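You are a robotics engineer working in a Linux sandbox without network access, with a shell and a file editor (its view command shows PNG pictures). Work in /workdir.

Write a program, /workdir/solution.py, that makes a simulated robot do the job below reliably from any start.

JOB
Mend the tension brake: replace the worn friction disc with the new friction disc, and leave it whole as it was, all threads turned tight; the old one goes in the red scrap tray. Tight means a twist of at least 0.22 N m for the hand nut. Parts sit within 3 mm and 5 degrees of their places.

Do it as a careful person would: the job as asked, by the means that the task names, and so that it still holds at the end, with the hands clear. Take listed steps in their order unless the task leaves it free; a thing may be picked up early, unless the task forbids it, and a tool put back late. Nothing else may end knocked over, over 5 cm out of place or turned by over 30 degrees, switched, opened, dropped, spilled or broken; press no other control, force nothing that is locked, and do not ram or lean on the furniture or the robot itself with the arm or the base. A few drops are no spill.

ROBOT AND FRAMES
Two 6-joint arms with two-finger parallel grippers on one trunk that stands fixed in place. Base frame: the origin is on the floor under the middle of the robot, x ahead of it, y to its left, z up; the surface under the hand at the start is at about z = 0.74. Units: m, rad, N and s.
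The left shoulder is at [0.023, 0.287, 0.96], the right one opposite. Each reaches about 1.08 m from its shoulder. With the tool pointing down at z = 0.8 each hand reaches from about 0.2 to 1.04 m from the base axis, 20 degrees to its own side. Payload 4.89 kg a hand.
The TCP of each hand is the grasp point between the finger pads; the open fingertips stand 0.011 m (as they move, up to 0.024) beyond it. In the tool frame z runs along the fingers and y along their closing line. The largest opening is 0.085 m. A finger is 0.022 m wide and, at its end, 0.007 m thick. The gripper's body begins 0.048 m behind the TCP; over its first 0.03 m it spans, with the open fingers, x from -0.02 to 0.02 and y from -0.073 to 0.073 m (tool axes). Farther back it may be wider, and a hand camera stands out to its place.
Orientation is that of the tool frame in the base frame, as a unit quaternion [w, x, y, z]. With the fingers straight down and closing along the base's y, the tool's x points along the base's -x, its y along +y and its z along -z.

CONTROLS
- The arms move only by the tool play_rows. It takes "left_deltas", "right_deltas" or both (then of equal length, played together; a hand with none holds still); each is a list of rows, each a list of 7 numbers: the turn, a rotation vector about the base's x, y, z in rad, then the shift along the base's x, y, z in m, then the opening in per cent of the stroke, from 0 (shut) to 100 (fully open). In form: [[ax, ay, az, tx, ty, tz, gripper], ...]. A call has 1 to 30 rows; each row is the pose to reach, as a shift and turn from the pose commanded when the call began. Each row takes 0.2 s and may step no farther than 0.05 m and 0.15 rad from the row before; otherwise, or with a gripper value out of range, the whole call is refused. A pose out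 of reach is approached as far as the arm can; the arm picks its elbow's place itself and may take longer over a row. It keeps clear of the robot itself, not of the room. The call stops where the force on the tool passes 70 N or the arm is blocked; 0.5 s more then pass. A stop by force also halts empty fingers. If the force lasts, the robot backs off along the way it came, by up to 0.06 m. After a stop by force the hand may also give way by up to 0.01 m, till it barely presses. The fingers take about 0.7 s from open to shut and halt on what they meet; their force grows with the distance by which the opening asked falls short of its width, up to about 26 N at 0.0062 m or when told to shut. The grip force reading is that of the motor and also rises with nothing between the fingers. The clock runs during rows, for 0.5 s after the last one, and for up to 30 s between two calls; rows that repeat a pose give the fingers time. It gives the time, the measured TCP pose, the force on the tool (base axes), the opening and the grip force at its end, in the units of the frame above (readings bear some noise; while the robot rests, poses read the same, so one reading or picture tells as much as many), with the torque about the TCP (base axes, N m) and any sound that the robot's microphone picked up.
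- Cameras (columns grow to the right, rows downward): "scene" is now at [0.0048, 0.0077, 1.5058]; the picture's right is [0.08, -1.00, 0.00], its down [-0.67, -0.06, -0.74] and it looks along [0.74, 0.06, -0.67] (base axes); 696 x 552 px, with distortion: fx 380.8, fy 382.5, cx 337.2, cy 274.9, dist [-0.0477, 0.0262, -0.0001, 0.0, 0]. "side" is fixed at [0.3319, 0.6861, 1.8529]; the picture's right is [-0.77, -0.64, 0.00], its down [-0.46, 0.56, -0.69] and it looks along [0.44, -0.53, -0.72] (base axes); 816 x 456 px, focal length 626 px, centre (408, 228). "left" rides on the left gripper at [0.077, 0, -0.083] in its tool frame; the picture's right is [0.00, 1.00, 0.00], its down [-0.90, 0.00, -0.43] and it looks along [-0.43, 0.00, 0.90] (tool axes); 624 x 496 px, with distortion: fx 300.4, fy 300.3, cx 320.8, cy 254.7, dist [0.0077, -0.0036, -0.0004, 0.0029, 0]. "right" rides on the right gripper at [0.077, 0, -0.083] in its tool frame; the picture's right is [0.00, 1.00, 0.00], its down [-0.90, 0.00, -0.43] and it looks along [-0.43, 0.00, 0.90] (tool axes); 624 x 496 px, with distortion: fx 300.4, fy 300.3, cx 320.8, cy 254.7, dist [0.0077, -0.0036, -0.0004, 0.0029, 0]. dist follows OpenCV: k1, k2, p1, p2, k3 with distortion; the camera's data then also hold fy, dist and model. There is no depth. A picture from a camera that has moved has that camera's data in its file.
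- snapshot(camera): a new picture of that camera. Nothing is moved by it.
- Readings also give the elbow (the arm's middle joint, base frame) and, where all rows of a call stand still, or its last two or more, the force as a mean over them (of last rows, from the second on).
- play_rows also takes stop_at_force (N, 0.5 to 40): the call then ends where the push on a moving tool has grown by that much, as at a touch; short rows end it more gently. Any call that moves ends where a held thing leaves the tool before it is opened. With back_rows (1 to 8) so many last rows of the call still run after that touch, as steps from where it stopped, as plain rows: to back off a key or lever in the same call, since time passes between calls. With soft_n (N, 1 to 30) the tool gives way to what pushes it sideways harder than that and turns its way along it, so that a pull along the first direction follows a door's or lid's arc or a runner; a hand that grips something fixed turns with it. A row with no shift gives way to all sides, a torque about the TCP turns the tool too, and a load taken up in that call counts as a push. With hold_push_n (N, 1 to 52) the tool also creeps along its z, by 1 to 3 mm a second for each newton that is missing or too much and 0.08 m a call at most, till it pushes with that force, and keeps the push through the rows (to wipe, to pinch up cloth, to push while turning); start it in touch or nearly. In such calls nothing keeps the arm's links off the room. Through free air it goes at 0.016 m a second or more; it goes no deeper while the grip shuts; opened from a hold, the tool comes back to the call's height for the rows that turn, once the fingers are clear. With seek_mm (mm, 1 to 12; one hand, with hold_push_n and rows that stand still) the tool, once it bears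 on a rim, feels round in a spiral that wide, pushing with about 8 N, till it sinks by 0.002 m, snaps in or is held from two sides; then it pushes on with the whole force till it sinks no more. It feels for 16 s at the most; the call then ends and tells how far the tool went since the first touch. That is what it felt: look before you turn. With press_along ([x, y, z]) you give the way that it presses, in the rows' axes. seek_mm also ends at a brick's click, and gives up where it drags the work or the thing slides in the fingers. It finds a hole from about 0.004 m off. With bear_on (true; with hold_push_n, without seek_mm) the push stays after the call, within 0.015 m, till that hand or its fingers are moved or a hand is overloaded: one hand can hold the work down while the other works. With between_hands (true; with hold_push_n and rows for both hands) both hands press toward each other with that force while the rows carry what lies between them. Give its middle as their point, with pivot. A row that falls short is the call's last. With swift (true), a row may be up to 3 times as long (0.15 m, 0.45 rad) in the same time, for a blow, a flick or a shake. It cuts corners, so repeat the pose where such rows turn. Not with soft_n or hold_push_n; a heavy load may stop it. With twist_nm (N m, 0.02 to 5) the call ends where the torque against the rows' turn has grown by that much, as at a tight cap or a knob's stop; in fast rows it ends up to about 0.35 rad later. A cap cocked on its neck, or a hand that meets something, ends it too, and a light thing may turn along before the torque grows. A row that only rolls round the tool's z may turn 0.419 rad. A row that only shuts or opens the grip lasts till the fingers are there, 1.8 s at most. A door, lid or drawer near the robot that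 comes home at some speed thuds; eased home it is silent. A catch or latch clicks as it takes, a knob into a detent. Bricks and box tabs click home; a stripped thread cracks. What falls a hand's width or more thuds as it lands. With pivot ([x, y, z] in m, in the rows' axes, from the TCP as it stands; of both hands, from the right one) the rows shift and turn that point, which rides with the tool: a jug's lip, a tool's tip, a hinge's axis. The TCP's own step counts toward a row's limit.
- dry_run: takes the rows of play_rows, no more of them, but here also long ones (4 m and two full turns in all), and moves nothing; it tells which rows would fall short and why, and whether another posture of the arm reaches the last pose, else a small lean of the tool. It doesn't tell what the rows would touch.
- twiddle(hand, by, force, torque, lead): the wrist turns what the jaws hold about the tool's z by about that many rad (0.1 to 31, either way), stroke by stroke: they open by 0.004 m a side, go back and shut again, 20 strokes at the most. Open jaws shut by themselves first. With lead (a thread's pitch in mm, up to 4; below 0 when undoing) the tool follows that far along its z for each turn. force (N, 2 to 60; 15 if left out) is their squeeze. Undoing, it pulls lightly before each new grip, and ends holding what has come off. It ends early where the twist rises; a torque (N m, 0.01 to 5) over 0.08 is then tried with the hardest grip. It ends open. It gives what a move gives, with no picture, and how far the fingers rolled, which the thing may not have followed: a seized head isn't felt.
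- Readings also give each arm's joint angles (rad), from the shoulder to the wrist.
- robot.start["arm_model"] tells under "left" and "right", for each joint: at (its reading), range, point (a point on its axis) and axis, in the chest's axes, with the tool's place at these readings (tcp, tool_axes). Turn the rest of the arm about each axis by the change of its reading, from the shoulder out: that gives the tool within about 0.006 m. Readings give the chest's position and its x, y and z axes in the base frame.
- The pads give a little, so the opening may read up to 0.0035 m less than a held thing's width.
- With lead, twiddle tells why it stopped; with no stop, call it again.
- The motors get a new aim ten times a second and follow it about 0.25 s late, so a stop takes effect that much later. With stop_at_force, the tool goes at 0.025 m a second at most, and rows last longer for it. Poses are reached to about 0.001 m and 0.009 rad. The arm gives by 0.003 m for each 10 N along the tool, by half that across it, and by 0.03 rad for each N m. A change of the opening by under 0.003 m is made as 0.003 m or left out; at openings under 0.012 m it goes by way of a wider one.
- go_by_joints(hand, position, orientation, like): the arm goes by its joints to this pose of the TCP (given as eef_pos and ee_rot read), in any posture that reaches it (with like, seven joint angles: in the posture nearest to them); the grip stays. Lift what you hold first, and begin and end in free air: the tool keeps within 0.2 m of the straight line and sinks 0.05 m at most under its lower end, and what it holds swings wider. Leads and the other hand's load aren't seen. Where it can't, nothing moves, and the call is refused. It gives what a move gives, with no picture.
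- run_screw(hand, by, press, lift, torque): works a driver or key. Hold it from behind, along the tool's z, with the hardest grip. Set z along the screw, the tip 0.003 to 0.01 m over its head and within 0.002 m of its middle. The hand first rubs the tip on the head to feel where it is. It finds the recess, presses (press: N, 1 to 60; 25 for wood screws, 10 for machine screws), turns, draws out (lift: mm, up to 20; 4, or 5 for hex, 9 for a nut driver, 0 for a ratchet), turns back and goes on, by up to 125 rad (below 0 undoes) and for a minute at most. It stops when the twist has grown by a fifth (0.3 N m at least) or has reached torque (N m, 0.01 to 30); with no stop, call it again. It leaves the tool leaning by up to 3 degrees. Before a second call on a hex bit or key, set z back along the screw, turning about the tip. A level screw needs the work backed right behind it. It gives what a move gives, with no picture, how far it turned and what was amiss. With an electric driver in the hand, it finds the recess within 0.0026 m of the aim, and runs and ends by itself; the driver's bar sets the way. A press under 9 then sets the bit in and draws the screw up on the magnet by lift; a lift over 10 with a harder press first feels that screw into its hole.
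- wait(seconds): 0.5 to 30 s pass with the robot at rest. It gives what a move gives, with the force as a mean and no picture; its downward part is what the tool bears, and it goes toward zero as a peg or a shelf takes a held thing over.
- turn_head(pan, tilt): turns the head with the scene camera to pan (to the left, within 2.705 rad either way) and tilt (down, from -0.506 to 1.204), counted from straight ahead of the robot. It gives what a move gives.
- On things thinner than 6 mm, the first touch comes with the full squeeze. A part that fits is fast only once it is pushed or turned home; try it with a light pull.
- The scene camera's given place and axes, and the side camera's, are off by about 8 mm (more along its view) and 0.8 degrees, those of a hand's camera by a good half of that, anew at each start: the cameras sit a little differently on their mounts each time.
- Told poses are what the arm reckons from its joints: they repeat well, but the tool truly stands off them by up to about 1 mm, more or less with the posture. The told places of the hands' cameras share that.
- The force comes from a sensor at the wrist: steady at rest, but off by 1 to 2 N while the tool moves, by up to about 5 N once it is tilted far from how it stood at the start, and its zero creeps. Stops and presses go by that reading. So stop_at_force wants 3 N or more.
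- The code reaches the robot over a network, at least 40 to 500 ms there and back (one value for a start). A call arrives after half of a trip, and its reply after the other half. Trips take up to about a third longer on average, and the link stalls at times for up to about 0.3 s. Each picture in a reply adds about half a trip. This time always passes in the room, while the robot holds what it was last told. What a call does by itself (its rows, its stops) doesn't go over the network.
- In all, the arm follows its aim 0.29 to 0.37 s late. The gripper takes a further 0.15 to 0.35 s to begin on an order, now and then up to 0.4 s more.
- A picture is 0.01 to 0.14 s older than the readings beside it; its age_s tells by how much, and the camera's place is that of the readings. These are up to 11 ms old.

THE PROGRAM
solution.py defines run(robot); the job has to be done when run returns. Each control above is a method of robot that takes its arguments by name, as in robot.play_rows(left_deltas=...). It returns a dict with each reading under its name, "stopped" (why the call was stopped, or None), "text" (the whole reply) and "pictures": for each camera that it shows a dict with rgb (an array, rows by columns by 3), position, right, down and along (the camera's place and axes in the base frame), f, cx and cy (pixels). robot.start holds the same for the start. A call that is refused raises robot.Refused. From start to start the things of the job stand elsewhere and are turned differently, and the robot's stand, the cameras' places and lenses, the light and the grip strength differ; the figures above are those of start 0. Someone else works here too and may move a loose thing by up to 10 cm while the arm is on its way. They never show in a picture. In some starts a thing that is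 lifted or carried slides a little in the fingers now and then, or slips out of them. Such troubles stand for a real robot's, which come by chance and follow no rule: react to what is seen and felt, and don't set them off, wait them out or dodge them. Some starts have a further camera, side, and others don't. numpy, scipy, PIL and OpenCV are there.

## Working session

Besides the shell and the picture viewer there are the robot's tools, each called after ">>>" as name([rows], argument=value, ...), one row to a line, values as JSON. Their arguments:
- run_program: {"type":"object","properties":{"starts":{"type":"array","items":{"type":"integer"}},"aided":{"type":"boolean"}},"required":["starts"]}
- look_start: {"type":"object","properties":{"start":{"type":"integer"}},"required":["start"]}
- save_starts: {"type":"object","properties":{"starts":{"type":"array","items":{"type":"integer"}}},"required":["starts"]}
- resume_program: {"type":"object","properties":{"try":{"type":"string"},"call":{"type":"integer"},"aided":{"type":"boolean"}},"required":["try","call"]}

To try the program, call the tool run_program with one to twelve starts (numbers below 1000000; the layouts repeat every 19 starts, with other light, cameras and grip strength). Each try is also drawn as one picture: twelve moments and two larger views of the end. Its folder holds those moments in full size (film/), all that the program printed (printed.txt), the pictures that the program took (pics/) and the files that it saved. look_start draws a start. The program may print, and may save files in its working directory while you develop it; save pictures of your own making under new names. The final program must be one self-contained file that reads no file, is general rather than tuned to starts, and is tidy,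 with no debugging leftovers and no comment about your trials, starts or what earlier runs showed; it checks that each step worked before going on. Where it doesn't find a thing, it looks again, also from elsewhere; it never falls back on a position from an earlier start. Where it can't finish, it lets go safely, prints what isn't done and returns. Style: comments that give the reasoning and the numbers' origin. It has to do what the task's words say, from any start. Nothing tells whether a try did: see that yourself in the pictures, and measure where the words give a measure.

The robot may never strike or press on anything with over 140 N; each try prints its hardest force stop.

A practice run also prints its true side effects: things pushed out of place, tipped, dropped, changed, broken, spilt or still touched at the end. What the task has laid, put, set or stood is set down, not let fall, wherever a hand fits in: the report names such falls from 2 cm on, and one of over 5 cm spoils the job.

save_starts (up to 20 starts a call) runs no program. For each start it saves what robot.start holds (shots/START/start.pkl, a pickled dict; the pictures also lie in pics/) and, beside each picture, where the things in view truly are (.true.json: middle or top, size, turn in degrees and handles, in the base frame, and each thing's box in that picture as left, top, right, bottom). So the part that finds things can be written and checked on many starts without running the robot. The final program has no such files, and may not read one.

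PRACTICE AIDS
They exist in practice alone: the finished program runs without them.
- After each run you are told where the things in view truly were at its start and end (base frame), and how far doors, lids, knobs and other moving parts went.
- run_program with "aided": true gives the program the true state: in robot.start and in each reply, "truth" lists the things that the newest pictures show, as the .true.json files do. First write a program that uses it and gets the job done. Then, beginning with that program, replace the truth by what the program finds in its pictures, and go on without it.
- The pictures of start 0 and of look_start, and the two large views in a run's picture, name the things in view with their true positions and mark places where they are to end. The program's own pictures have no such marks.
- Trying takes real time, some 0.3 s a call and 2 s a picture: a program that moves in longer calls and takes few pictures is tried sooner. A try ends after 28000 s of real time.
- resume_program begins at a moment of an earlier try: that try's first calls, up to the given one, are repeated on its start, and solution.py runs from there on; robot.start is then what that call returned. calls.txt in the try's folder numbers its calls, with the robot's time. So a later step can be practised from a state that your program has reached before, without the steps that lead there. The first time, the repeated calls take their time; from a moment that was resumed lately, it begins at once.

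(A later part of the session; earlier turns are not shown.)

```bash
cd /workdir && cat src/e_job.py src/z_dev.py; cat dev/tr.sh dev/off.py dev/ls.py dev/show.py
```

```text
# ------------------------------------------------------------------- the job

PITCH = 0.00175            # of the M12 thread
STROKE = 2.6               # to either side; the last joint ends at 3.05
TIGHT, TWIST = 0.22, 0.33  # N m: what is asked, and what is applied to be sure of it
HOVER = 0.025              # over the spindle's tip or the bench: room for a part that has slid
TRIES = 10                 # grips for one step; standing a fallen part up takes two or three


class Job(Bench):
    def __init__(self, robot):
        super().__init__(robot)
        self.thread = 0.0     # rad that the nut is known to run on its thread
        self.gripped = None   # where the camera saw the held part before it was lifted

    # ------------------------------------------------------ taking a part

    def take_from_spindle(self, part, hand):
        self.use(hand)
        pose = upright([*(hand.brake or self.brake).p[:2], part.pose.p[2]], part.pose.yaw)
        grip, width = part.grip(pose.R.T @ tool_axes(self.heading(), part.lean))
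        tool = pose @ grip
        # From above the nut, or aslant from in front of the spindle.
        start = tool + (-0.05 * tool.R[:, 2] if part.lean else (self.z + 0.2 - tool.p[2]) * UP)
        hand.opening = width + SPARE
        self.travel(hand, start)
        hand.settle(start)
        if hand.feel(tool, 10, step=0.01):
            raise Mishap(f'the hand met something on its way to the {part.name}')
        hand.grasp(part, grip.inverse(), width)
        if part is self.nut:
            self.unscrew(hand)
        elif not self.lift_off(hand):
            raise Mishap(f'the {part.name} does not come off')

    def lift_off(self, hand):
        """Draw the held part straight up, over the spindle's tip if it is there. True if it came."""
        part = hand.aim @ hand.hold
        rise = self.z + SPINDLE_TOP + HOVER - part.p[2] if apart(part.p, self.brake.p) < 0.02 else 0.02
        return rise < 0.001 or not hand.feel(hand.aim + rise * UP, 20)

    def choose_grip(self, part, wished):
        """The best grip on a loose part: the hand, the tool's pose, the part's pose and width
        as gripped, and whether the part can go on the spindle in this grip."""
        relief, options = self.relief(part), []
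        flipped = [part.pose @ Pose(2 * part.middle, turn([np.pi, 0, 0]))] * part.reversible
        for pose, heading, lean in itertools.product([part.pose, *flipped], np.radians(np.arange(-120, 121, 5)),
                                                     (0.0, LEAN, LEAN / 2, -LEAN / 2, -LEAN)):
            axes = tool_axes(heading, lean)
            askew = abs(axes[:, 1] @ pose.R[:, 2])
            if askew > 0.15:
                continue
            grip, width = part.grip(pose.R.T @ axes)
            tool = pose @ grip
            # The fingertips stay 1.5 mm over what is under them, if they still reach the part then.
            lift = max(0.0015 - relief.room(tool(pad_ends(width, width + SPARE))), 0)
            tool = tool + lift * UP
            body = tool(hand_points(width + SPARE))
            if lift > 0.013 or width > OPEN - 0.01 or relief.room(body, 0.002) < 0:
                continue
            righting = lean_for(grip.R[2])
            fallen = abs(righting - np.clip(righting, BACK_LEAN, LEAN))
            swing = abs(wrap(heading - self.heading() - (0 if part.round else pose.yaw - self.brake.yaw)))
            fit_to_go = pose.tilt < 0.01 and lean == part.lean and (part.round or swing < 0.5)
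            cost = (2 * fallen + 3 * askew + 20 * lift + 0.1 * swing + 0.1 * abs(heading) + 0.1 * abs(lean)
                    + 0.3 * (relief.room(body, 0.01) < 0) + 0.4 * (not fit_to_go))
            options += [(cost + 0.4 * (hand is not wished), hand, tool, pose, width, fit_to_go)
                        for hand in self.hands if hand.slack(tool + 0.04 * UP) > 0 < hand.slack(tool)]
        if not options:
            raise Mishap(f'the {part.name} cannot be gripped where it lies')
        return min(options, key=lambda option: option[0])[1:]

    def take_from_bench(self, part, wished):
        """Gives whether the grip is fit for the spindle."""
        hand, tool, pose, width, fit_to_go = self.choose_grip(part, wished)
        self.use(hand)
        hand.opening = min(width + SPARE, OPEN)
        self.travel(hand, tool + 0.04 * UP)
        hand.settle(tool + 0.04 * UP)
        if hand.feel(tool, 6):
            raise Mishap(f'the hand met something on its way to the {part.name}')
        hand.grasp(part, tool.inverse() @ pose, width)
        if fit_to_go:
            # It may have been moved since the last picture. Seen from the side, as in
            # a slanted grip, its place is less sure than it was from above.
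            self.gripped = self.see_held(hand)
            if np.linalg.norm(self.gripped.p - hand.hold.p) > (0.004 if part.lean else 0.003):
                fit_to_go = False
            elif not part.lean:
                hand.hold = self.gripped + [0, hand.hold.p[1] - self.gripped.p[1], 0]
        if not self.lift_off(hand):
            raise Mishap(f'the {part.name} does not come up')
        return fit_to_go

    def see_held(self, hand):
        """The held part's pose in the tool frame. One view cannot tell a shift along the
        fingers from one across them; either shows as a shift in x."""
        view, part = hand.look(), hand.part
        pose, _ = fit([view], part.shape, view.tool @ hand.hold, [.004, .001, 0, 0, 0, 0 if part.round else .03],
                      reaches=(4, 3, 2, 1.5), slide=24, axes=view.tool.R)
        return view.tool.inverse() @ pose

    # ----------------------------------------------------- putting it down

    def set_down(self, hand, tool, level):
        """Lower the held part until it or the hand touches, and let go."""
        part = hand.part
        tool = tool + (level - tool(hand.body())[:, 2].min()) * UP
        self.travel(hand, tool + HOVER * UP)
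        if not hand.feel(tool + -0.008 * UP, 4, step=0.002):
            raise Mishap(f'there is nothing under the {part.name}')
        pose = tool @ hand.hold
        hand.release()
        part.pose = upright([*pose.p[:2], level], pose.yaw) if pose.tilt < 0.6 else pose
        hand.move(hand.aim + 0.045 * UP)

    def park(self, hand):
        """Stand the held part, as upright as the grip allows, on the nearest bare place before
        the brake from which the main hand can take it again."""
        part, relief, body = hand.part, self.relief(), hand.body()
        lean = np.clip(lean_for(hand.hold.R[:, 2]), BACK_LEAN, LEAN + 0.05)
        wish = self.heading() if part.round else np.clip(hand.heading_for(self.brake.yaw), -2.1, 2.1)
        stand = upright([0, 0, 0], self.brake.yaw)
        again = stand @ part.grip(stand.R.T @ tool_axes(self.heading(), part.lean))[0]
        again = again + max(0.0015 - part.grip_z, 0) * UP
        outline, room = stand(part.points()) * [1, 1, 0], again(hand_points(part.width + SPARE))
        bare, options = self.overview.mask('bench'), []
        for dx, dy in itertools.product(np.arange(-0.27, -0.11, 0.015), np.arange(-0.3, 0.36, 0.015)):
            spot = self.brake.p + [dx, dy, 0]
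            seen = sample(bare, self.overview.project(spot + grid(0.05, 0.025))[None]).mean()
            # Someone may move it by 10 cm, and it had better be in reach then too.
            cost = (np.hypot(dx, dy) + max(0.9 - seen, 0) + 3 * max(0.08 - self.main.slack(again + spot), 0)
                    + sum(relief.room(outline + spot, margin) < -0.001 for margin in (0.015, 0.03, 0.05))
                    + (relief.room(room + spot, 0.02) < 0))
            for heading in (wish, 0.0, -0.7, 0.7, -1.4, 1.4):
                tool = hand.carrying(spot, heading, lean)
                tool = tool + (self.z - tool(body)[:, 2].min()) * UP
                if min(hand.slack(tool), hand.slack(tool + 0.06 * UP)) > 0 and relief.room(tool(body), 0.02) > -0.001:
                    options.append((cost + 0.3 * abs(heading - wish), tool))
                    break
        if not options:
            raise GiveUp(f'there is no room for the {part.name}')
        self.set_down(hand, min(options, key=lambda option: option[0])[1], self.z)

    def scrap(self, hand):
        point = self.tray.pose(TRAY_FLOOR * UP)
        tools = [hand.carrying(point, heading) for heading in np.radians([0, 15, -15, 30, -30])]
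        self.set_down(hand, max(tools, key=lambda tool: min(hand.slack(tool + 0.06 * UP), 0)), point[2])
        self.locate(self.tray, hand)
        if not self.in_tray(self.worn.pose):
            raise Mishap('the scrap tray has been moved')

    # --------------------------------------------------------- the spindle

    def thread_on(self, hand):
        """Bring the held part's bore over the spindle, and slide it down to its seat."""
        part, brake = hand.part, hand.brake
        heading = self.heading() if part.round else hand.heading_for(brake.yaw)

        def at(z):
            return hand.carrying(brake(z * UP), heading)

        def height():
            return (hand.pose @ hand.hold).p[2] - brake.p[2]

        self.travel(hand, at(SPINDLE_TOP + HOVER))
        hand.settle(at(SPINDLE_TOP + HOVER))
        slid = np.linalg.norm(self.see_held(hand).p - self.gripped.p)
        if slid > 0.002:
            raise Mishap(f'the {part.name} has slid in the fingers')
        if hand.feel(at(SPINDLE_TOP + 0.005), 4):
            raise Mishap(f'the {part.name} meets the spindle too soon')
        if part is self.nut:
            return self.screw_on(hand)
        # The bores have 1 mm of play and a 1 mm chamfer, which leads in under 10 N.
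        if hand.feel(at(SPINDLE_TOP - 0.009), 10, step=0.002):
            hand.play([hand.aim] * 5, hold_push_n=8, seek_mm=5, press_along=[0, 0, -1])
            if height() > SPINDLE_TOP - 0.007:
                raise Mishap(f'the {part.name} did not find the spindle')
        touched = hand.feel(hand.aim + (part.seat - 0.006 - height()) * UP, 8)
        if not touched or height() > part.seat + 0.003:
            raise Mishap(f'the {part.name} did not come to its seat')
        hand.release()
        part.pose = self.seat(part)
        hand.back_off()

    # ------------------------------------------------------------- the nut

    def regrip(self, hand, wrist, z):
        """Let go of the nut, turn the wrist to this angle, and grip again at height z."""
        hand.release()
        hand.roll(wrist - hand.wrist)
        hand.aim = Pose([*hand.aim.p[:2], hand.pose.p[2]], hand.aim.R)
        hand.settle(Pose([*hand.brake.p[:2], z], hand.aim.R))
        hand.grasp(self.nut, hand.hold + [-hand.hold.p[0], 0, 0], self.nut.width)

    def unscrew(self, hand):
        """Turn under a pull of 3 N: the hand then follows the thread, and rises
        with the nut as soon as that is free."""
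        home, z, turned = hand.wrist, hand.aim.p[2], 0.0
        for _ in range(12):
            before = hand.pose.p[2]
            angle, stuck = hand.roll(STROKE - hand.wrist, rest=4, hold_push_n=3, press_along=[0, 0, 1], twist_nm=1.2)
            if hand.pose.p[2] - before > angle / (2 * np.pi) * PITCH + 0.004 and self.lift_off(hand):
                hand.roll(home - hand.wrist)
                return
            if stuck:
                break
            turned += angle
            self.thread = max(self.thread, turned)
            self.regrip(hand, -STROKE, z + min(turned / (2 * np.pi) * PITCH, 0.01))
        raise Mishap('the hand nut does not come off')

    def screw_on(self, hand):
        """Run the nut down under a push of 4 N, quickly as far as the thread is known to
        go, then slowly: the twist rises by 2.5 N m a rad at the end, and stops come late."""
        hand.play([hand.aim] * 5, hold_push_n=5)
        home, z = hand.wrist, hand.pose.p[2]
        turned, _ = hand.roll(-STROKE - home, hold_push_n=4, twist_nm=0.15)
        # The fingers only open once a light pull shows that the thread has taken.
        if not hand.feel(hand.aim + 0.008 * UP, 8, step=0.001):
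            raise Mishap('the hand nut has not taken the thread')
        while turned < 45:
            if hand.wrist < 0.1 - STROKE:
                self.regrip(hand, STROKE, z - turned / (2 * np.pi) * PITCH)
            room, quick = hand.wrist + STROKE, self.thread - 1.0 - turned
            angle, step = (min(room, quick), 0.4) if quick > 0.3 else (min(room, 1.5), 0.05)
            angle, stopped = hand.roll(-angle, step, hold_push_n=4, twist_nm=0.15)
            turned += angle
            if stopped or hand.read('wrist_torque')[2] > 0.2:
                break
        if not self.thread - 3 < turned < 45:
            raise Mishap(f'the hand nut has not run down its thread ({turned:.0f} rad)')
        if hand.wrist < 0.5 - STROKE:
            self.regrip(hand, 0.0, hand.pose.p[2])
        twist = 0.0
        for _ in range(20):
            hand.roll(-0.025, rest=2)
            twist = max(twist, hand.read('wrist_torque')[2])
            if twist > TWIST:
                break
        hand.release()
        self.nut.pose = self.seat(self.nut)
        hand.back_off()
        hand.roll(home - hand.wrist)
        # The torque reading is off by up to 0.04 N m.
        if twist < TIGHT + 0.04:
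            raise Mishap(f'the hand nut took only {twist:.2f} N m')
        print(f'hand nut tightened to {twist:.2f} N m')

    # ----------------------------------------------------------- the steps

    def recover(self):
        """After a mishap: a part still held goes on the bench, or stays where it is
        stuck, and the hand comes away."""
        hand = self.active
        hand.wait(1.5)
        carrying = hand.holds() and self.lift_off(hand)
        if not carrying:
            hand.release()
            hand.back_off()
        if abs(hand.wrist) > 2 and hand.aim.R[2, 2] < -0.99:
            hand.roll(-hand.wrist)
        if carrying:
            self.park(hand)

    def arrived(self, part, goal):
        """Whether a part that got away has landed where it was to go."""
        if goal == 'tray':
            return self.in_tray(part.pose)
        seat = self.seat(part)
        return (goal == 'spindle' and part is not self.nut and np.linalg.norm(part.pose.p - seat.p) < 0.003
                and (part.round or abs(wrap(part.pose.yaw - seat.yaw)) < 0.15))

    def bring(self, part, goal):
        """Take a part from wherever it is to goal: 'bench', 'tray' or 'spindle'."""
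        hand, trouble = self.main, False
        if goal == 'tray':
            hand = min(self.hands, key=lambda hand: apart(hand.shoulder, self.tray.pose.p))
        for attempt in range(TRIES):
            try:
                if trouble:
                    self.recover()
                    trouble = False
                if attempt or goal == 'spindle':
                    self.locate(part, hand)
                    if self.arrived(part, goal):
                        return
                if part is self.new and not self.on_spindle(part.pose) and part.pose.p[2] > self.z + 0.018:
                    self.peg.pose = upright([*part.pose.p[:2], self.z])
                if goal == 'tray':
                    self.locate(self.tray, hand)
                if self.on_spindle(part.pose):
                    self.take_from_spindle(part, hand)
                    fit_to_go = goal == 'tray'
                else:
                    fit_to_go = self.take_from_bench(part, hand)
                if goal != 'bench' and fit_to_go and self.active is hand:
                    return self.scrap(hand) if goal == 'tray' else self.thread_on(hand)
                self.park(self.active)
                if goal == 'bench':
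                    return
            except Mishap as mishap:
                print(f'{mishap}; trying again')
                trouble = True
        raise GiveUp(f'the {part.name} could not be brought to the {goal}')

    def find_supplies(self):
        """The tray and the new disc are found first, so that nothing is stood in their way."""
        self.locate(self.new, self.main, self.brake.p + [0, 0.2, 0])
        self.peg.pose = upright([*self.new.pose.p[:2], self.z])
        other = self.hands[self.main is self.hands[0]]
        # Each arm's reckoning is off by up to 1 mm in its own way.
        self.calibrate(other, [.001, .001, .001, 0, 0, 0])
        self.locate(self.tray, other, self.brake.p + [0, -0.25, 0])

    def inspect(self):
        view = self.look_at(self.brake(0.1 * UP), self.main, 0.24, 0.6)
        if not view or fit([view], self.brake_shape(), self.brake, [.001] * 3 + [0] * 3)[1] < 0.5:
            raise GiveUp('the brake does not look as it did')

    def steps(self):
        yield 'find the brake', self.find_brake
        yield 'find the new disc and the tray', self.find_supplies
        for part in self.stack[:5]:
            yield f'take the {part.name} off', lambda part=part: self.bring(part, 'bench')
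        yield 'put the worn disc in the scrap tray', lambda: self.bring(self.worn, 'tray')
        for part in [self.new, *self.stack[4::-1]]:
            yield f'fit the {part.name}', lambda part=part: self.bring(part, 'spindle')
        yield 'see that the brake is whole', self.inspect

    def withdraw(self):
        """Empty the hands and take them away."""
        for _ in range(3):
            try:
                if self.active and (self.active.part or self.active.opening == 0):
                    self.recover()
                return self.use(None)
            except (Mishap, GiveUp) as reason:
                print(f'on the way back: {reason}')


def run(robot):
    job = Job(robot)
    todo = list(job.steps())
    try:
        while todo:
            todo[0][1]()
            todo.pop(0)
        print('done: the new disc is in, the brake is closed, the worn disc is in the tray')
    except (GiveUp, Mishap) as reason:
        print(f'stopped: {reason}\nnot done: ' + '; '.join(name for name, _ in todo))
    job.withdraw()


# ---- DEV WRAPPER (not part of the final program)
import pickle, sys, time, traceback
_run = run
class _Spy:
    def __init__(s, robot):
        s._r = robot; s.start = robot.start; s.Refused = robot.Refused; s.f = open('trace.txt', 'w'); s.log = []; s.n = 0; s.last = robot.start
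    def __getattr__(s, name):
        def call(**k):
            r0 = getattr(s._r, name)(**k); s.n += 1; r = s.last = {**s.last, **r0}
            fr = sys._getframe(1); names = []; job = None
            while fr:
                if fr.f_code.co_name not in ('play', '<genexpr>', '<lambda>', 'run', '<module>') and 'solution' in fr.f_code.co_filename: names.append(fr.f_code.co_name)
                if isinstance(fr.f_locals.get('self'), Job):
                    job = fr.f_locals['self']
                    if fr.f_code.co_name == 'bring': names[-1] = fr.f_locals['part'].name.split()[-1][:6] + '>' + fr.f_locals['goal'][:3]
                fr = fr.f_back
            side = k.get('camera') or ('right' if 'right_deltas' in k else 'left' if 'left_deltas' in k else job.active.side)
            h = job.hands[side == 'right']; T = {t['name']: t for t in r.get('truth') or []}
            p = np.array(r[side + '_eef_pos']); R = Rotation.from_quat(np.roll(r[side + '_ee_rot'], -1)).as_matrix(); msg = ''
            if h.part:
                t = next((t for n, t in T.items() if n.replace(' friction', '') == h.part.name), None)
                if t:
                    c = np.array(t['centre']); a = np.radians(t['yaw'])
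                    if not h.part.round: c = c - .024 * np.array([np.cos(a), np.sin(a), 0])
                    msg = f"held_err {((c - Pose(p, R)(h.hold(h.part.height / 2 * UP))) * 1e3).round(1)} tilt {t['tilt']} yaw {t['yaw']}"
            extra = [l[:150] for l in r['text'].split('\n') if l.startswith(('heard', 'stopped', 'went', 'row ')) or 'short' in l or 'since the first' in l]
            print(s.n, r['time_s'], side[0], '/'.join(names[::-1]), (p * 1e3).round(1), 'f', r[side + '_contact_force'], 'tz', r[side + '_wrist_torque'][2], 'gap', r[side + '_finger_gap'], msg, extra or '', file=s.f, flush=True)
            if name == 'snapshot':
                c = dict(r['pictures'][side]); c['rgb'] = cv2.imencode('.png', c['rgb'])[1]
                s.log.append(dict(n=s.n, tag='/'.join(names[::-1]), cam=side, pic=c, truth=T, p=p, R=R, gap=r[side + '_finger_gap'], t=r['time_s'], mount=h.mount,
                                  brake=job.brake and (job.brake.p, job.brake.R), held=h.part and (h.part.name, h.hold.p, h.hold.R), things={t.name: (t.pose.p, t.pose.R) for t in job.things if t.pose}))
            return r0
        return call
def run(robot):
    spy = _Spy(robot)
    try: _run(spy)
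    finally: pickle.dump(spy.log, open('log.pkl', 'wb'))
#!/bin/bash
# tr.sh run from to
sed -e 's/look_at/LA/; s/take_from_/T_/; s/travel\/move/trv/; s/feel\/move/feel/; s/stopped in row [0-9]* ([a-z]* hand)://; s/the force on the tool changed by as much.*/TOUCH/; s/held_err/he/; s/  */ /g; s/\[ /[/g' /workdir/runs/$1/trace.txt | sed -n "$2,$3p" | cut -c1-${4:-190}
import sys,time,pickle; sys.path.insert(0,'/workdir')
from clean import *; from dev.data import *
np.set_printoptions(precision=1,suppress=True,linewidth=170)
class FR: start=pickle.load(open('/workdir/shots/0/start.pkl','rb'))
def view(e,mount=None):
    m=e['mount'] if mount is None else mount
    v=View(e['pic'],Pose(e['p'],e['R']),e['gap'],np.zeros(6) if m is None else m)
    if m is None: fit([v],[],Pose(),np.zeros(6),True,(8,6,5,4,3,2,2),slide=50)
    return v
def job(e):
    J=Job(FR)
    if e['brake']: J.brake=Pose(*e['brake']); J.z=J.brake.p[2]
    for t in J.things:
        if t.name in e['things']: t.pose=Pose(*e['things'][t.name])
    return J
def part(J,n): return [t for t in J.things if n in t.name][0]
def draw(v,e,items,sc=2,crop=None):
    im=cv2.resize(e['pic']['rgb'],None,fx=sc,fy=sc,interpolation=cv2.INTER_CUBIC); P=[]
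    for shape,pose,col in items:
        pts=v.project(pose(v.outline(shape,pose,[])[0])); P.append(pts)
        for q in pts: cv2.circle(im,tuple(np.rint((q+.5)*sc-.5).astype(int)),1,col,-1)
    if crop:
        c=np.clip((np.concatenate(P).mean(0)*sc).astype(int),crop*sc,np.array(im.shape[1::-1])-crop*sc); im=im[c[1]-crop*sc:c[1]+crop*sc,c[0]-crop*sc:c[0]+crop*sc]
    return im
def tile(ims,cols,out='/workdir/v/a.png'):
    w=max(i.shape[1] for i in ims);h=max(i.shape[0] for i in ims)
    M=np.zeros((h*((len(ims)+cols-1)//cols),w*cols,3),np.uint8)
    for k,i in enumerate(ims): M[h*(k//cols):h*(k//cols)+i.shape[0],w*(k%cols):w*(k%cols)+i.shape[1]]=i
    cv2.imwrite(out,M[...,::-1])
import sys; sys.path.insert(0,'/workdir')
from dev.data import *
L=pickle.load(open('/workdir/runs/'+sys.argv[1]+'/log.pkl','rb'))
print(' | '.join(f"{i}:{e['n']} {e['tag'].replace('/look_at','').replace('/look','').replace('take_from_','').replace('thread_on/','')}" for i,e in enumerate(L)))
import sys; sys.path.insert(0,'/workdir')
from dev.data import *
# show.py out cols scale run:idx[,idx..] ...
out,cols,sc=sys.argv[1],int(sys.argv[2]),float(sys.argv[3]); ims=[]
for a in sys.argv[4:]:
    r,ids=a.split(':'); L=loadlog('runs/'+r)
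    for i in ids.split(','):
        for j in ([int(i)] if i.lstrip('-').isdigit() else [k for k,e in enumerate(L) if e['tag']==i.replace('_',' ')][:1]):
            im=cv2.resize(L[j]['pic']['rgb'],None,fx=sc,fy=sc,interpolation=cv2.INTER_AREA if sc<1 else cv2.INTER_CUBIC)
            cv2.putText(im,f"{r} {j} {L[j]['tag']}",(3,12),0,0.4,(255,255,0)); ims.append(im)
w=max(i.shape[1] for i in ims);h=max(i.shape[0] for i in ims)
M=np.zeros((h*((len(ims)+cols-1)//cols),w*cols,3),np.uint8)
for k,i in enumerate(ims): M[h*(k//cols):h*(k//cols)+i.shape[0],w*(k%cols):w*(k%cols)+i.shape[1]]=i
cv2.imwrite(out,M[...,::-1])
```

```bash
cd /workdir && ls runs | tail -5; for r in runs/017_*; do echo $r; cat $r/printed.txt; done; dev/tr.sh 017_start4 1 400 150 | grep -E "thread_on|T_bench|recover" | awk 'NR%1==0' | head -90
```

```text
016_start3
016_start5
017_start10
017_start2
017_start4
runs/017_start10
hand nut tightened to 0.44 N m
done: the new disc is in, the brake is closed, the worn disc is in the tray
runs/017_start2
the fingers shut to 0 mm, not on the brake drum; trying again
hand nut tightened to 0.36 N m
done: the new disc is in, the brake is closed, the worn disc is in the tray
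runs/017_start4
the new disc slipped out of the fingers; trying again
the hand nut has slid in the fingers; trying again
hand nut tightened to 0.41 N m
done: the new disc is in, the brake is closed, the worn disc is in the tray
123 309.9 l disc>spi/T_bench/trv [727.1 308.6 817.4] f [-0.3, 0.0, -0.1] tz -0.03 gap 0.0725 
124 312.8 l disc>spi/T_bench/feel [727.1 308.7 777.7] f [-1.2, 0.3, -0.1] tz -0.06 gap 0.0725 
125 315.2 l disc>spi/T_bench/grasp [727. 308.7 777.9] f [-1.0, 0.1, 0.1] tz -0.03 gap 0.0557 
126 315.2 l disc>spi/T_bench/see_held/look [727. 308.7 777.9] f [-1.0, 0.1, 0.1] tz -0.03 gap 0.0557 he [-0.8 0.3 -0.4] tilt 0 yaw -40.0 
127 317.4 l disc>spi/T_bench/lift_off/feel [727. 308.8 797.6] f [-1.1, 0.1, -0.8] tz -0.05 gap 0.0557 he [-0.8 0.2 -1.1] tilt 0 yaw -40.0 
128 320.9 l disc>spi/thread_on/trv [760. 131.4 907.5] f [-1.0, 0.2, -0.2] tz -0.07 gap 0.0224 he [-84.8 15.6 -129. ] tilt 107 yaw -38.0 ['heard: thud'
129 323.0 l disc>spi/recover/wait [760. 131.4 907.6] f [-1.5, 0.3, -0.2] tz -0.08 gap 0.0 
130 324.7 l disc>spi/recover/release [760. 131.4 907.6] f [-1.1, 0.5, -0.2] tz -0.1 gap 0.072 
131 327.7 l disc>spi/recover/back_off/feel [728. 131.1 945.9] f [-0.9, 0.2, -0.2] tz -0.06 gap 0.072 
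148 355.7 l disc>spi/T_bench/trv [683.1 155.1 815.7] f [0.8, 0.4, 0.0] tz -0.09 gap 0.072 
149 358.4 l disc>spi/T_bench/feel [683.6 155.2 775.3] f [1.1, -0.2, 0.1] tz -0.1 gap 0.072 
150 360.9 l disc>spi/T_bench/grasp [683.7 155.2 775.4] f [1.0, -0.6, 0.5] tz -0.1 gap 0.0552 
151 362.8 l disc>spi/T_bench/lift_off/feel [683.6 155.2 795.2] f [0.3, 0.4, -1.4] tz -0.06 gap 0.0552 he [-0.6 0.3 -0.5] tilt 108 yaw -41.0 
158 379.0 l disc>spi/T_bench/trv [552.9 -8.9 804.3] f [-0.8, 0.6, 0.0] tz -0.08 gap 0.0725 
159 381.8 l disc>spi/T_bench/feel [553.1 -8.8 764.1] f [-0.6, 0.8, 1.0] tz -0.12 gap 0.0725 
160 384.2 l disc>spi/T_bench/grasp [553.1 -8.8 764.2] f [-0.8, 0.8, 0.8] tz -0.11 gap 0.0552 
161 384.2 l disc>spi/T_bench/see_held/look [553.1 -8.8 764.2] f [-0.8, 0.8, 0.8] tz -0.11 gap 0.0552 he [-0.9 0.9 0.1] tilt 180 yaw -135.0 
162 386.4 l disc>spi/T_bench/lift_off/feel [553.1 -8.9 784.1] f [-0.9, 0.5, -0.3] tz -0.09 gap 0.0552 he [-0.9 1. -0.8] tilt 180 yaw -135.0 
163 390.9 l disc>spi/thread_on/trv [775.8 49.2 937.4] f [-0.9, 0.2, -0.5] tz -0.07 gap 0.0552 he [-0.6 0.8 -1.1] tilt 180 yaw -135.0 
164 390.9 l disc>spi/thread_on/see_held/look [775.8 49.2 937.4] f [-0.9, 0.2, -0.5] tz -0.07 gap 0.0552 he [-0.6 0.8 -1.1] tilt 180 yaw -135.0 
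165 392.9 l disc>spi/thread_on/feel [776.1 49.5 917.4] f [-0.7, 0.5, 0.4] tz -0.08 gap 0.0552 he [-0.9 0.5 -1.1] tilt 180 yaw -135.0 
166 395.4 l disc>spi/thread_on/feel [775.9 49.5 903.6] f [-1.6, 0.4, 0.0] tz -0.05 gap 0.0552 he [-0.7 0.5 -0.3] tilt 180 yaw -135.0 
167 400.8 l disc>spi/thread_on/feel [776.1 49.4 804.4] f [-0.9, 0.6, 0.9] tz -0.07 gap 0.0552 he [-0.9 0.6 -0.1] tilt 180 yaw -135.0 [" TOUCH
168 402.1 l disc>spi/thread_on/release [776.1 49.4 804.3] f [-1.1, 0.5, 0.1] tz -0.08 gap 0.0725 
169 405.1 l disc>spi/thread_on/back_off/feel [744.1 49.5 841.9] f [-1.1, 0.0, -0.1] tz -0.05 gap 0.0725 
172 410.4 l drum>spi/T_bench/trv [550.5 123.6 821.2] f [-1.1, 0.0, 0.4] tz -0.03 gap 0.054 
173 411.5 l drum>spi/T_bench/settle/move [548.4 124.3 820.7] f [-1.2, 0.2, 0.3] tz -0.06 gap 0.0543 
174 414.3 l drum>spi/T_bench/feel [548.3 124.2 781.2] f [-0.6, 0.0, 0.0] tz -0.02 gap 0.054 
175 416.7 l drum>spi/T_bench/grasp [548.3 124.1 781.2] f [-1.7, 0.4, 1.4] tz -0.01 gap 0.0381 
176 416.7 l drum>spi/T_bench/see_held/look [548.3 124.1 781.2] f [-1.7, 0.4, 1.4] tz -0.01 gap 0.0381 he [-0.1 0.9 -0.5] tilt 0 yaw -90.0 
177 418.9 l drum>spi/T_bench/lift_off/feel [547.9 124.3 800.8] f [-1.3, -0.1, -2.7] tz -0.04 gap 0.0381 he [0.3 0.7 -1.1] tilt 0 yaw -90.0 
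178 423.6 l drum>spi/thread_on/trv [772.9 49.8 953.6] f [-1.2, 0.7, -3.0] tz -0.1 gap 0.0381 he [0.3 0.2 -0.9] tilt 0 yaw -90.0 
179 423.6 l drum>spi/thread_on/see_held/look [772.9 49.8 953.6] f [-1.2, 0.7, -3.0] tz -0.1 gap 0.0381 he [0.3 0.2 -0.9] tilt 0 yaw -90.0 
180 425.6 l drum>spi/thread_on/feel [772.8 49.8 933.4] f [-1.0, -0.2, -1.9] tz -0.01 gap 0.0381 he [0.4 0.2 -0.7] tilt 0 yaw -90.0 
181 428.2 l drum>spi/thread_on/feel [773.2 49.6 919.1] f [-0.9, 0.5, -2.1] tz -0.07 gap 0.0381 he [-0. 0.4 -0.4] tilt 0 yaw -90.0 
182 433.1 l drum>spi/thread_on/feel [773.4 49.4 830.2] f [-1.0, 0.0, 0.2] tz -0.07 gap 0.0381 he [-0.3 0.6 -0.5] tilt 0 yaw -90.0 [" TOUCH
183 434.4 l drum>spi/thread_on/release [773.4 49.3 830.3] f [-0.9, 0.2, 0.1] tz -0.05 gap 0.0543 
184 437.3 l drum>spi/thread_on/back_off/feel [741.3 49.6 868.1] f [-0.5, 0.3, -0.1] tz -0.08 gap 0.0543 
187 441.9 l plate>spi/T_bench/trv [661.3 -145.8 813.3] f [-0.3, -0.2, 0.2] tz -0.01 gap 0.0465 
188 444.6 l plate>spi/T_bench/feel [661.2 -145.9 773.1] f [-0.4, 0.6, 0.2] tz -0.02 gap 0.0465 
189 446.2 l plate>spi/T_bench/grasp [661.2 -146. 773.1] f [-1.2, 0.8, 0.7] tz -0.05 gap 0.03 
190 446.2 l plate>spi/T_bench/see_held/look [661.2 -146. 773.1] f [-1.2, 0.8, 0.7] tz -0.05 gap 0.03 he [-0.5 0.9 0.1] tilt 0 yaw -90.0 
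191 448.4 l plate>spi/T_bench/lift_off/feel [661.1 -146.1 793.5] f [-0.3, 0.3, -2.1] tz -0.02 gap 0.03 he [-0.1 0.9 -0.3] tilt 0 yaw -90.0 
192 453.2 l plate>spi/thread_on/trv [780.4 49.6 946.1] f [-1.6, 0.2, -2.0] tz -0.02 gap 0.03 he [-0.9 0.2 0.1] tilt 0 yaw -89.0 
193 454.4 l plate>spi/thread_on/settle/move [780.3 49.7 946.6] f [-1.2, 0.6, -2.2] tz -0.02 gap 0.03 he [-0.6 0.4 0.6] tilt 1 yaw -89.0 
194 454.4 l plate>spi/thread_on/see_held/look [780.3 49.7 946.6] f [-1.2, 0.6, -2.2] tz -0.02 gap 0.03 he [-0.6 0.4 0.6] tilt 1 yaw -89.0 
195 456.4 l plate>spi/thread_on/feel [780.8 49.7 926.6] f [-0.6, -0.1, -1.9] tz -0.01 gap 0.03 he [-1.1 0.4 0.6] tilt 1 yaw -89.0 
196 458.9 l plate>spi/thread_on/feel [780.6 49.6 912.9] f [-0.7, 0.2, -1.6] tz -0.01 gap 0.03 he [-0.9 0.5 0.3] tilt 1 yaw -89.0 
197 462.6 l plate>spi/thread_on/feel [780.4 49.8 852. ] f [-0.1, 0.4, -2.0] tz -0.03 gap 0.03 he [-0.7 0.3 0.2] tilt 0 yaw -89.0 [" TOUCH
198 463.9 l plate>spi/thread_on/release [780.4 49.9 852.1] f [-0.6, 0.4, 0.0] tz -0.02 gap 0.0465 
199 466.9 l plate>spi/thread_on/back_off/feel [780.9 49.7 901.9] f [-0.2, 0.1, 0.4] tz -0.02 gap 0.0465 
202 472.2 l spring>spi/T_bench/trv [650.6 137.3 822.4] f [-0.8, 0.7, 0.7] tz -0.1 gap 0.0384 
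203 475.0 l spring>spi/T_bench/feel [650.4 137.3 782.8] f [-0.9, 0.0, 0.4] tz -0.04 gap 0.0384 
204 476.6 l spring>spi/T_bench/grasp [650.4 137.3 782.8] f [-1.0, -0.1, 0.3] tz -0.03 gap 0.0221 
205 478.5 l spring>spi/T_bench/lift_off/feel [650.3 137.3 802.8] f [-1.6, 0.5, 0.2] tz -0.11 gap 0.0221 he [-0.8 0.5 -0.8] tilt 0 yaw -95.0 
212 492.4 l spring>spi/T_bench/trv [585.6 -9.8 812.5] f [-0.7, 0.5, 0.8] tz -0.01 gap 0.0384 
213 495.2 l spring>spi/T_bench/feel [585.5 -9.9 772.4] f [-0.4, 0.0, 0.3] tz -0.02 gap 0.0381 
214 496.9 l spring>spi/T_bench/grasp [585.5 -9.9 772.4] f [-0.5, -0.2, 0.3] tz -0.01 gap 0.0221 
215 496.9 l spring>spi/T_bench/see_held/look [585.5 -9.9 772.4] f [-0.5, -0.2, 0.3] tz -0.01 gap 0.0221 he [-0.5 0.9 -0.2] tilt 1 yaw -104.0 
216 499.1 l spring>spi/T_bench/lift_off/feel [585.1 -9.8 792.8] f [-0.9, 0.2, -0.8] tz -0.03 gap 0.0221 he [-1.2 0.8 0.4] tilt 1 yaw -104.0 
217 503.7 l spring>spi/thread_on/trv [779.8 50.2 945.4] f [-0.9, 0.4, -0.2] tz -0.02 gap 0.0221 he [-0.9 0.8 -0.2] tilt 0 yaw -104.0 
218 503.7 l spring>spi/thread_on/see_held/look [779.8 50.2 945.4] f [-0.9, 0.4, -0.2] tz -0.02 gap 0.0221 he [-0.9 0.8 -0.2] tilt 0 yaw -104.0 
219 505.6 l spring>spi/thread_on/feel [780.3 50.1 925.8] f [-0.3, 0.0, 0.2] tz -0.02 gap 0.0221 he [-0.4 0.9 -0.6] tilt 0 yaw -104.0 
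220 508.1 l spring>spi/thread_on/feel [780.4 50.1 911.8] f [-1.0, 0.7, 0.2] tz -0.02 gap 0.0221 he [-0.5 0.9 -0.6] tilt 0 yaw -104.0 
221 511.2 l spring>spi/thread_on/feel [780.6 50.3 867.2] f [0.0, 0.7, 2.4] tz -0.02 gap 0.0221 he [-0.7 0.7 0. ] tilt 0 yaw -104.0 [" TOUCH
222 512.6 l spring>spi/thread_on/release [780.6 50.3 867.2] f [0.2, 0.6, 0.9] tz -0.03 gap 0.0389 
223 515.6 l spring>spi/thread_on/back_off/feel [780.8 50.1 917.1] f [-0.6, 0.0, 0.1] tz -0.02 gap 0.0389 
226 519.6 l collar>spi/T_bench/trv [661.1 -40.1 805.6] f [-0.7, 0.6, 0.4] tz -0.01 gap 0.0504 
227 520.8 l collar>spi/T_bench/settle/move [661.1 -41.1 805.5] f [-0.8, 0.5, 0.6] tz -0.02 gap 0.0504 
228 523.6 l collar>spi/T_bench/feel [660.6 -41.2 765.8] f [-0.4, 0.6, 0.7] tz 0.0 gap 0.0504 
229 525.1 l collar>spi/T_bench/grasp [660.6 -41.2 765.8] f [-0.2, 0.1, 0.6] tz 0.0 gap 0.0339 
230 525.1 l collar>spi/T_bench/see_held/look [660.6 -41.2 765.8] f [-0.2, 0.1, 0.6] tz 0.0 gap 0.0339 he [-0.5 0.2 0. ] tilt 0 yaw -90.0 
231 527.3 l collar>spi/T_bench/lift_off/feel [660.4 -41.1 785.7] f [-0.8, 0.6, -0.6] tz -0.03 gap 0.0339 he [0. 0.1 -0.9] tilt 0 yaw -90.0 
232 530.9 l collar>spi/thread_on/trv [780.8 49.4 938.8] f [-0.4, 0.5, -0.4] tz -0.03 gap 0.0339 he [-0.4 0.6 -1. ] tilt 0 yaw -90.0 
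233 530.9 l collar>spi/thread_on/see_held/look [780.8 49.4 938.8] f [-0.4, 0.5, -0.4] tz -0.03 gap 0.0339 he [-0.4 0.6 -1. ] tilt 0 yaw -90.0 
234 532.9 l collar>spi/thread_on/feel [780.8 49.1 918.4] f [-0.5, -0.1, 0.3] tz -0.01 gap 0.0339 he [-0.4 0.9 -0.6] tilt 0 yaw -90.0 
235 535.4 l collar>spi/thread_on/feel [780.9 49.2 904. ] f [0.1, 0.1, -0.7] tz -0.01 gap 0.0339 he [-0.5 0.8 -0.2] tilt 0 yaw -90.0 
236 537.1 l collar>spi/thread_on/feel [781. 49.3 892.9] f [-0.3, 0.5, 1.3] tz -0.01 gap 0.0339 he [-0.6 0.7 -0.1] tilt 0 yaw -90.0 [" TOUCH
237 538.5 l collar>spi/thread_on/release [781. 49.3 892.9] f [-0.1, 0.1, 1.0] tz -0.01 gap 0.0501 
238 541.5 l collar>spi/thread_on/back_off/feel [780.8 49.4 942.4] f [-0.5, 0.7, 0.3] tz -0.03 gap 0.0501 
241 545.5 l nut>spi/T_bench/trv [645.7 49.3 807.6] f [0.0, 0.1, 0.9] tz -0.01 gap 0.0568 
242 548.3 l nut>spi/T_bench/feel [646. 49.2 767.4] f [0.2, 0.3, 0.5] tz -0.03 gap 0.0568 
243 550.7 l nut>spi/T_bench/grasp [646.1 49.2 767.6] f [0.3, 0.2, 0.4] tz -0.02 gap 0.0412 
244 550.7 l nut>spi/T_bench/see_held/look [646.1 49.2 767.6] f [0.3, 0.2, 0.4] tz -0.02 gap 0.0412 he [-1. 0.8 -0.1] tilt 0 yaw -168.0 
245 552.9 l nut>spi/T_bench/lift_off/feel [646.3 49.3 787.3] f [-0.5, -0.6, 0.0] tz -0.03 gap 0.0412 he [-0.9 0.7 0.2] tilt 0 yaw -168.0 
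246 556.3 l nut>spi/thread_on/trv [781.1 49.3 940.2] f [-1.0, 0.1, 0.1] tz -0.02 gap 0.0409 he [-0.7 0.7 -2.7] tilt 0 yaw -171.0 
247 556.3 l nut>spi/thread_on/see_held/look [781.1 49.3 940.2] f [-1.0, 0.1, 0.1] tz -0.02 gap 0.0409 he [-0.7 0.7 -2.7] tilt 0 yaw -171.0 
248 558.7 l nut>spi/recover/wait [781. 49.2 940.2] f [-0.9, 0.0, 0.0] tz -0.01 gap 0.0409 he [-0.6 0.8 -2.7] tilt 0 yaw -171.0 
249 562.2 l nut>spi/recover/park/set_down/trv [646.4 19.2 792.5] f [0.2, -0.1, 0.1] tz -0.01 gap 0.0409 he [-1. 0.8 -2. ] tilt 0 yaw -171.0 
250 565.8 l nut>spi/recover/park/set_down/feel [646.4 18.9 769.8] f [0.1, 0.3, 1.2] tz -0.02 gap 0.0409 he [-1. 1.1 -2.3] tilt 0 yaw -171.0 [" TOUCH
```

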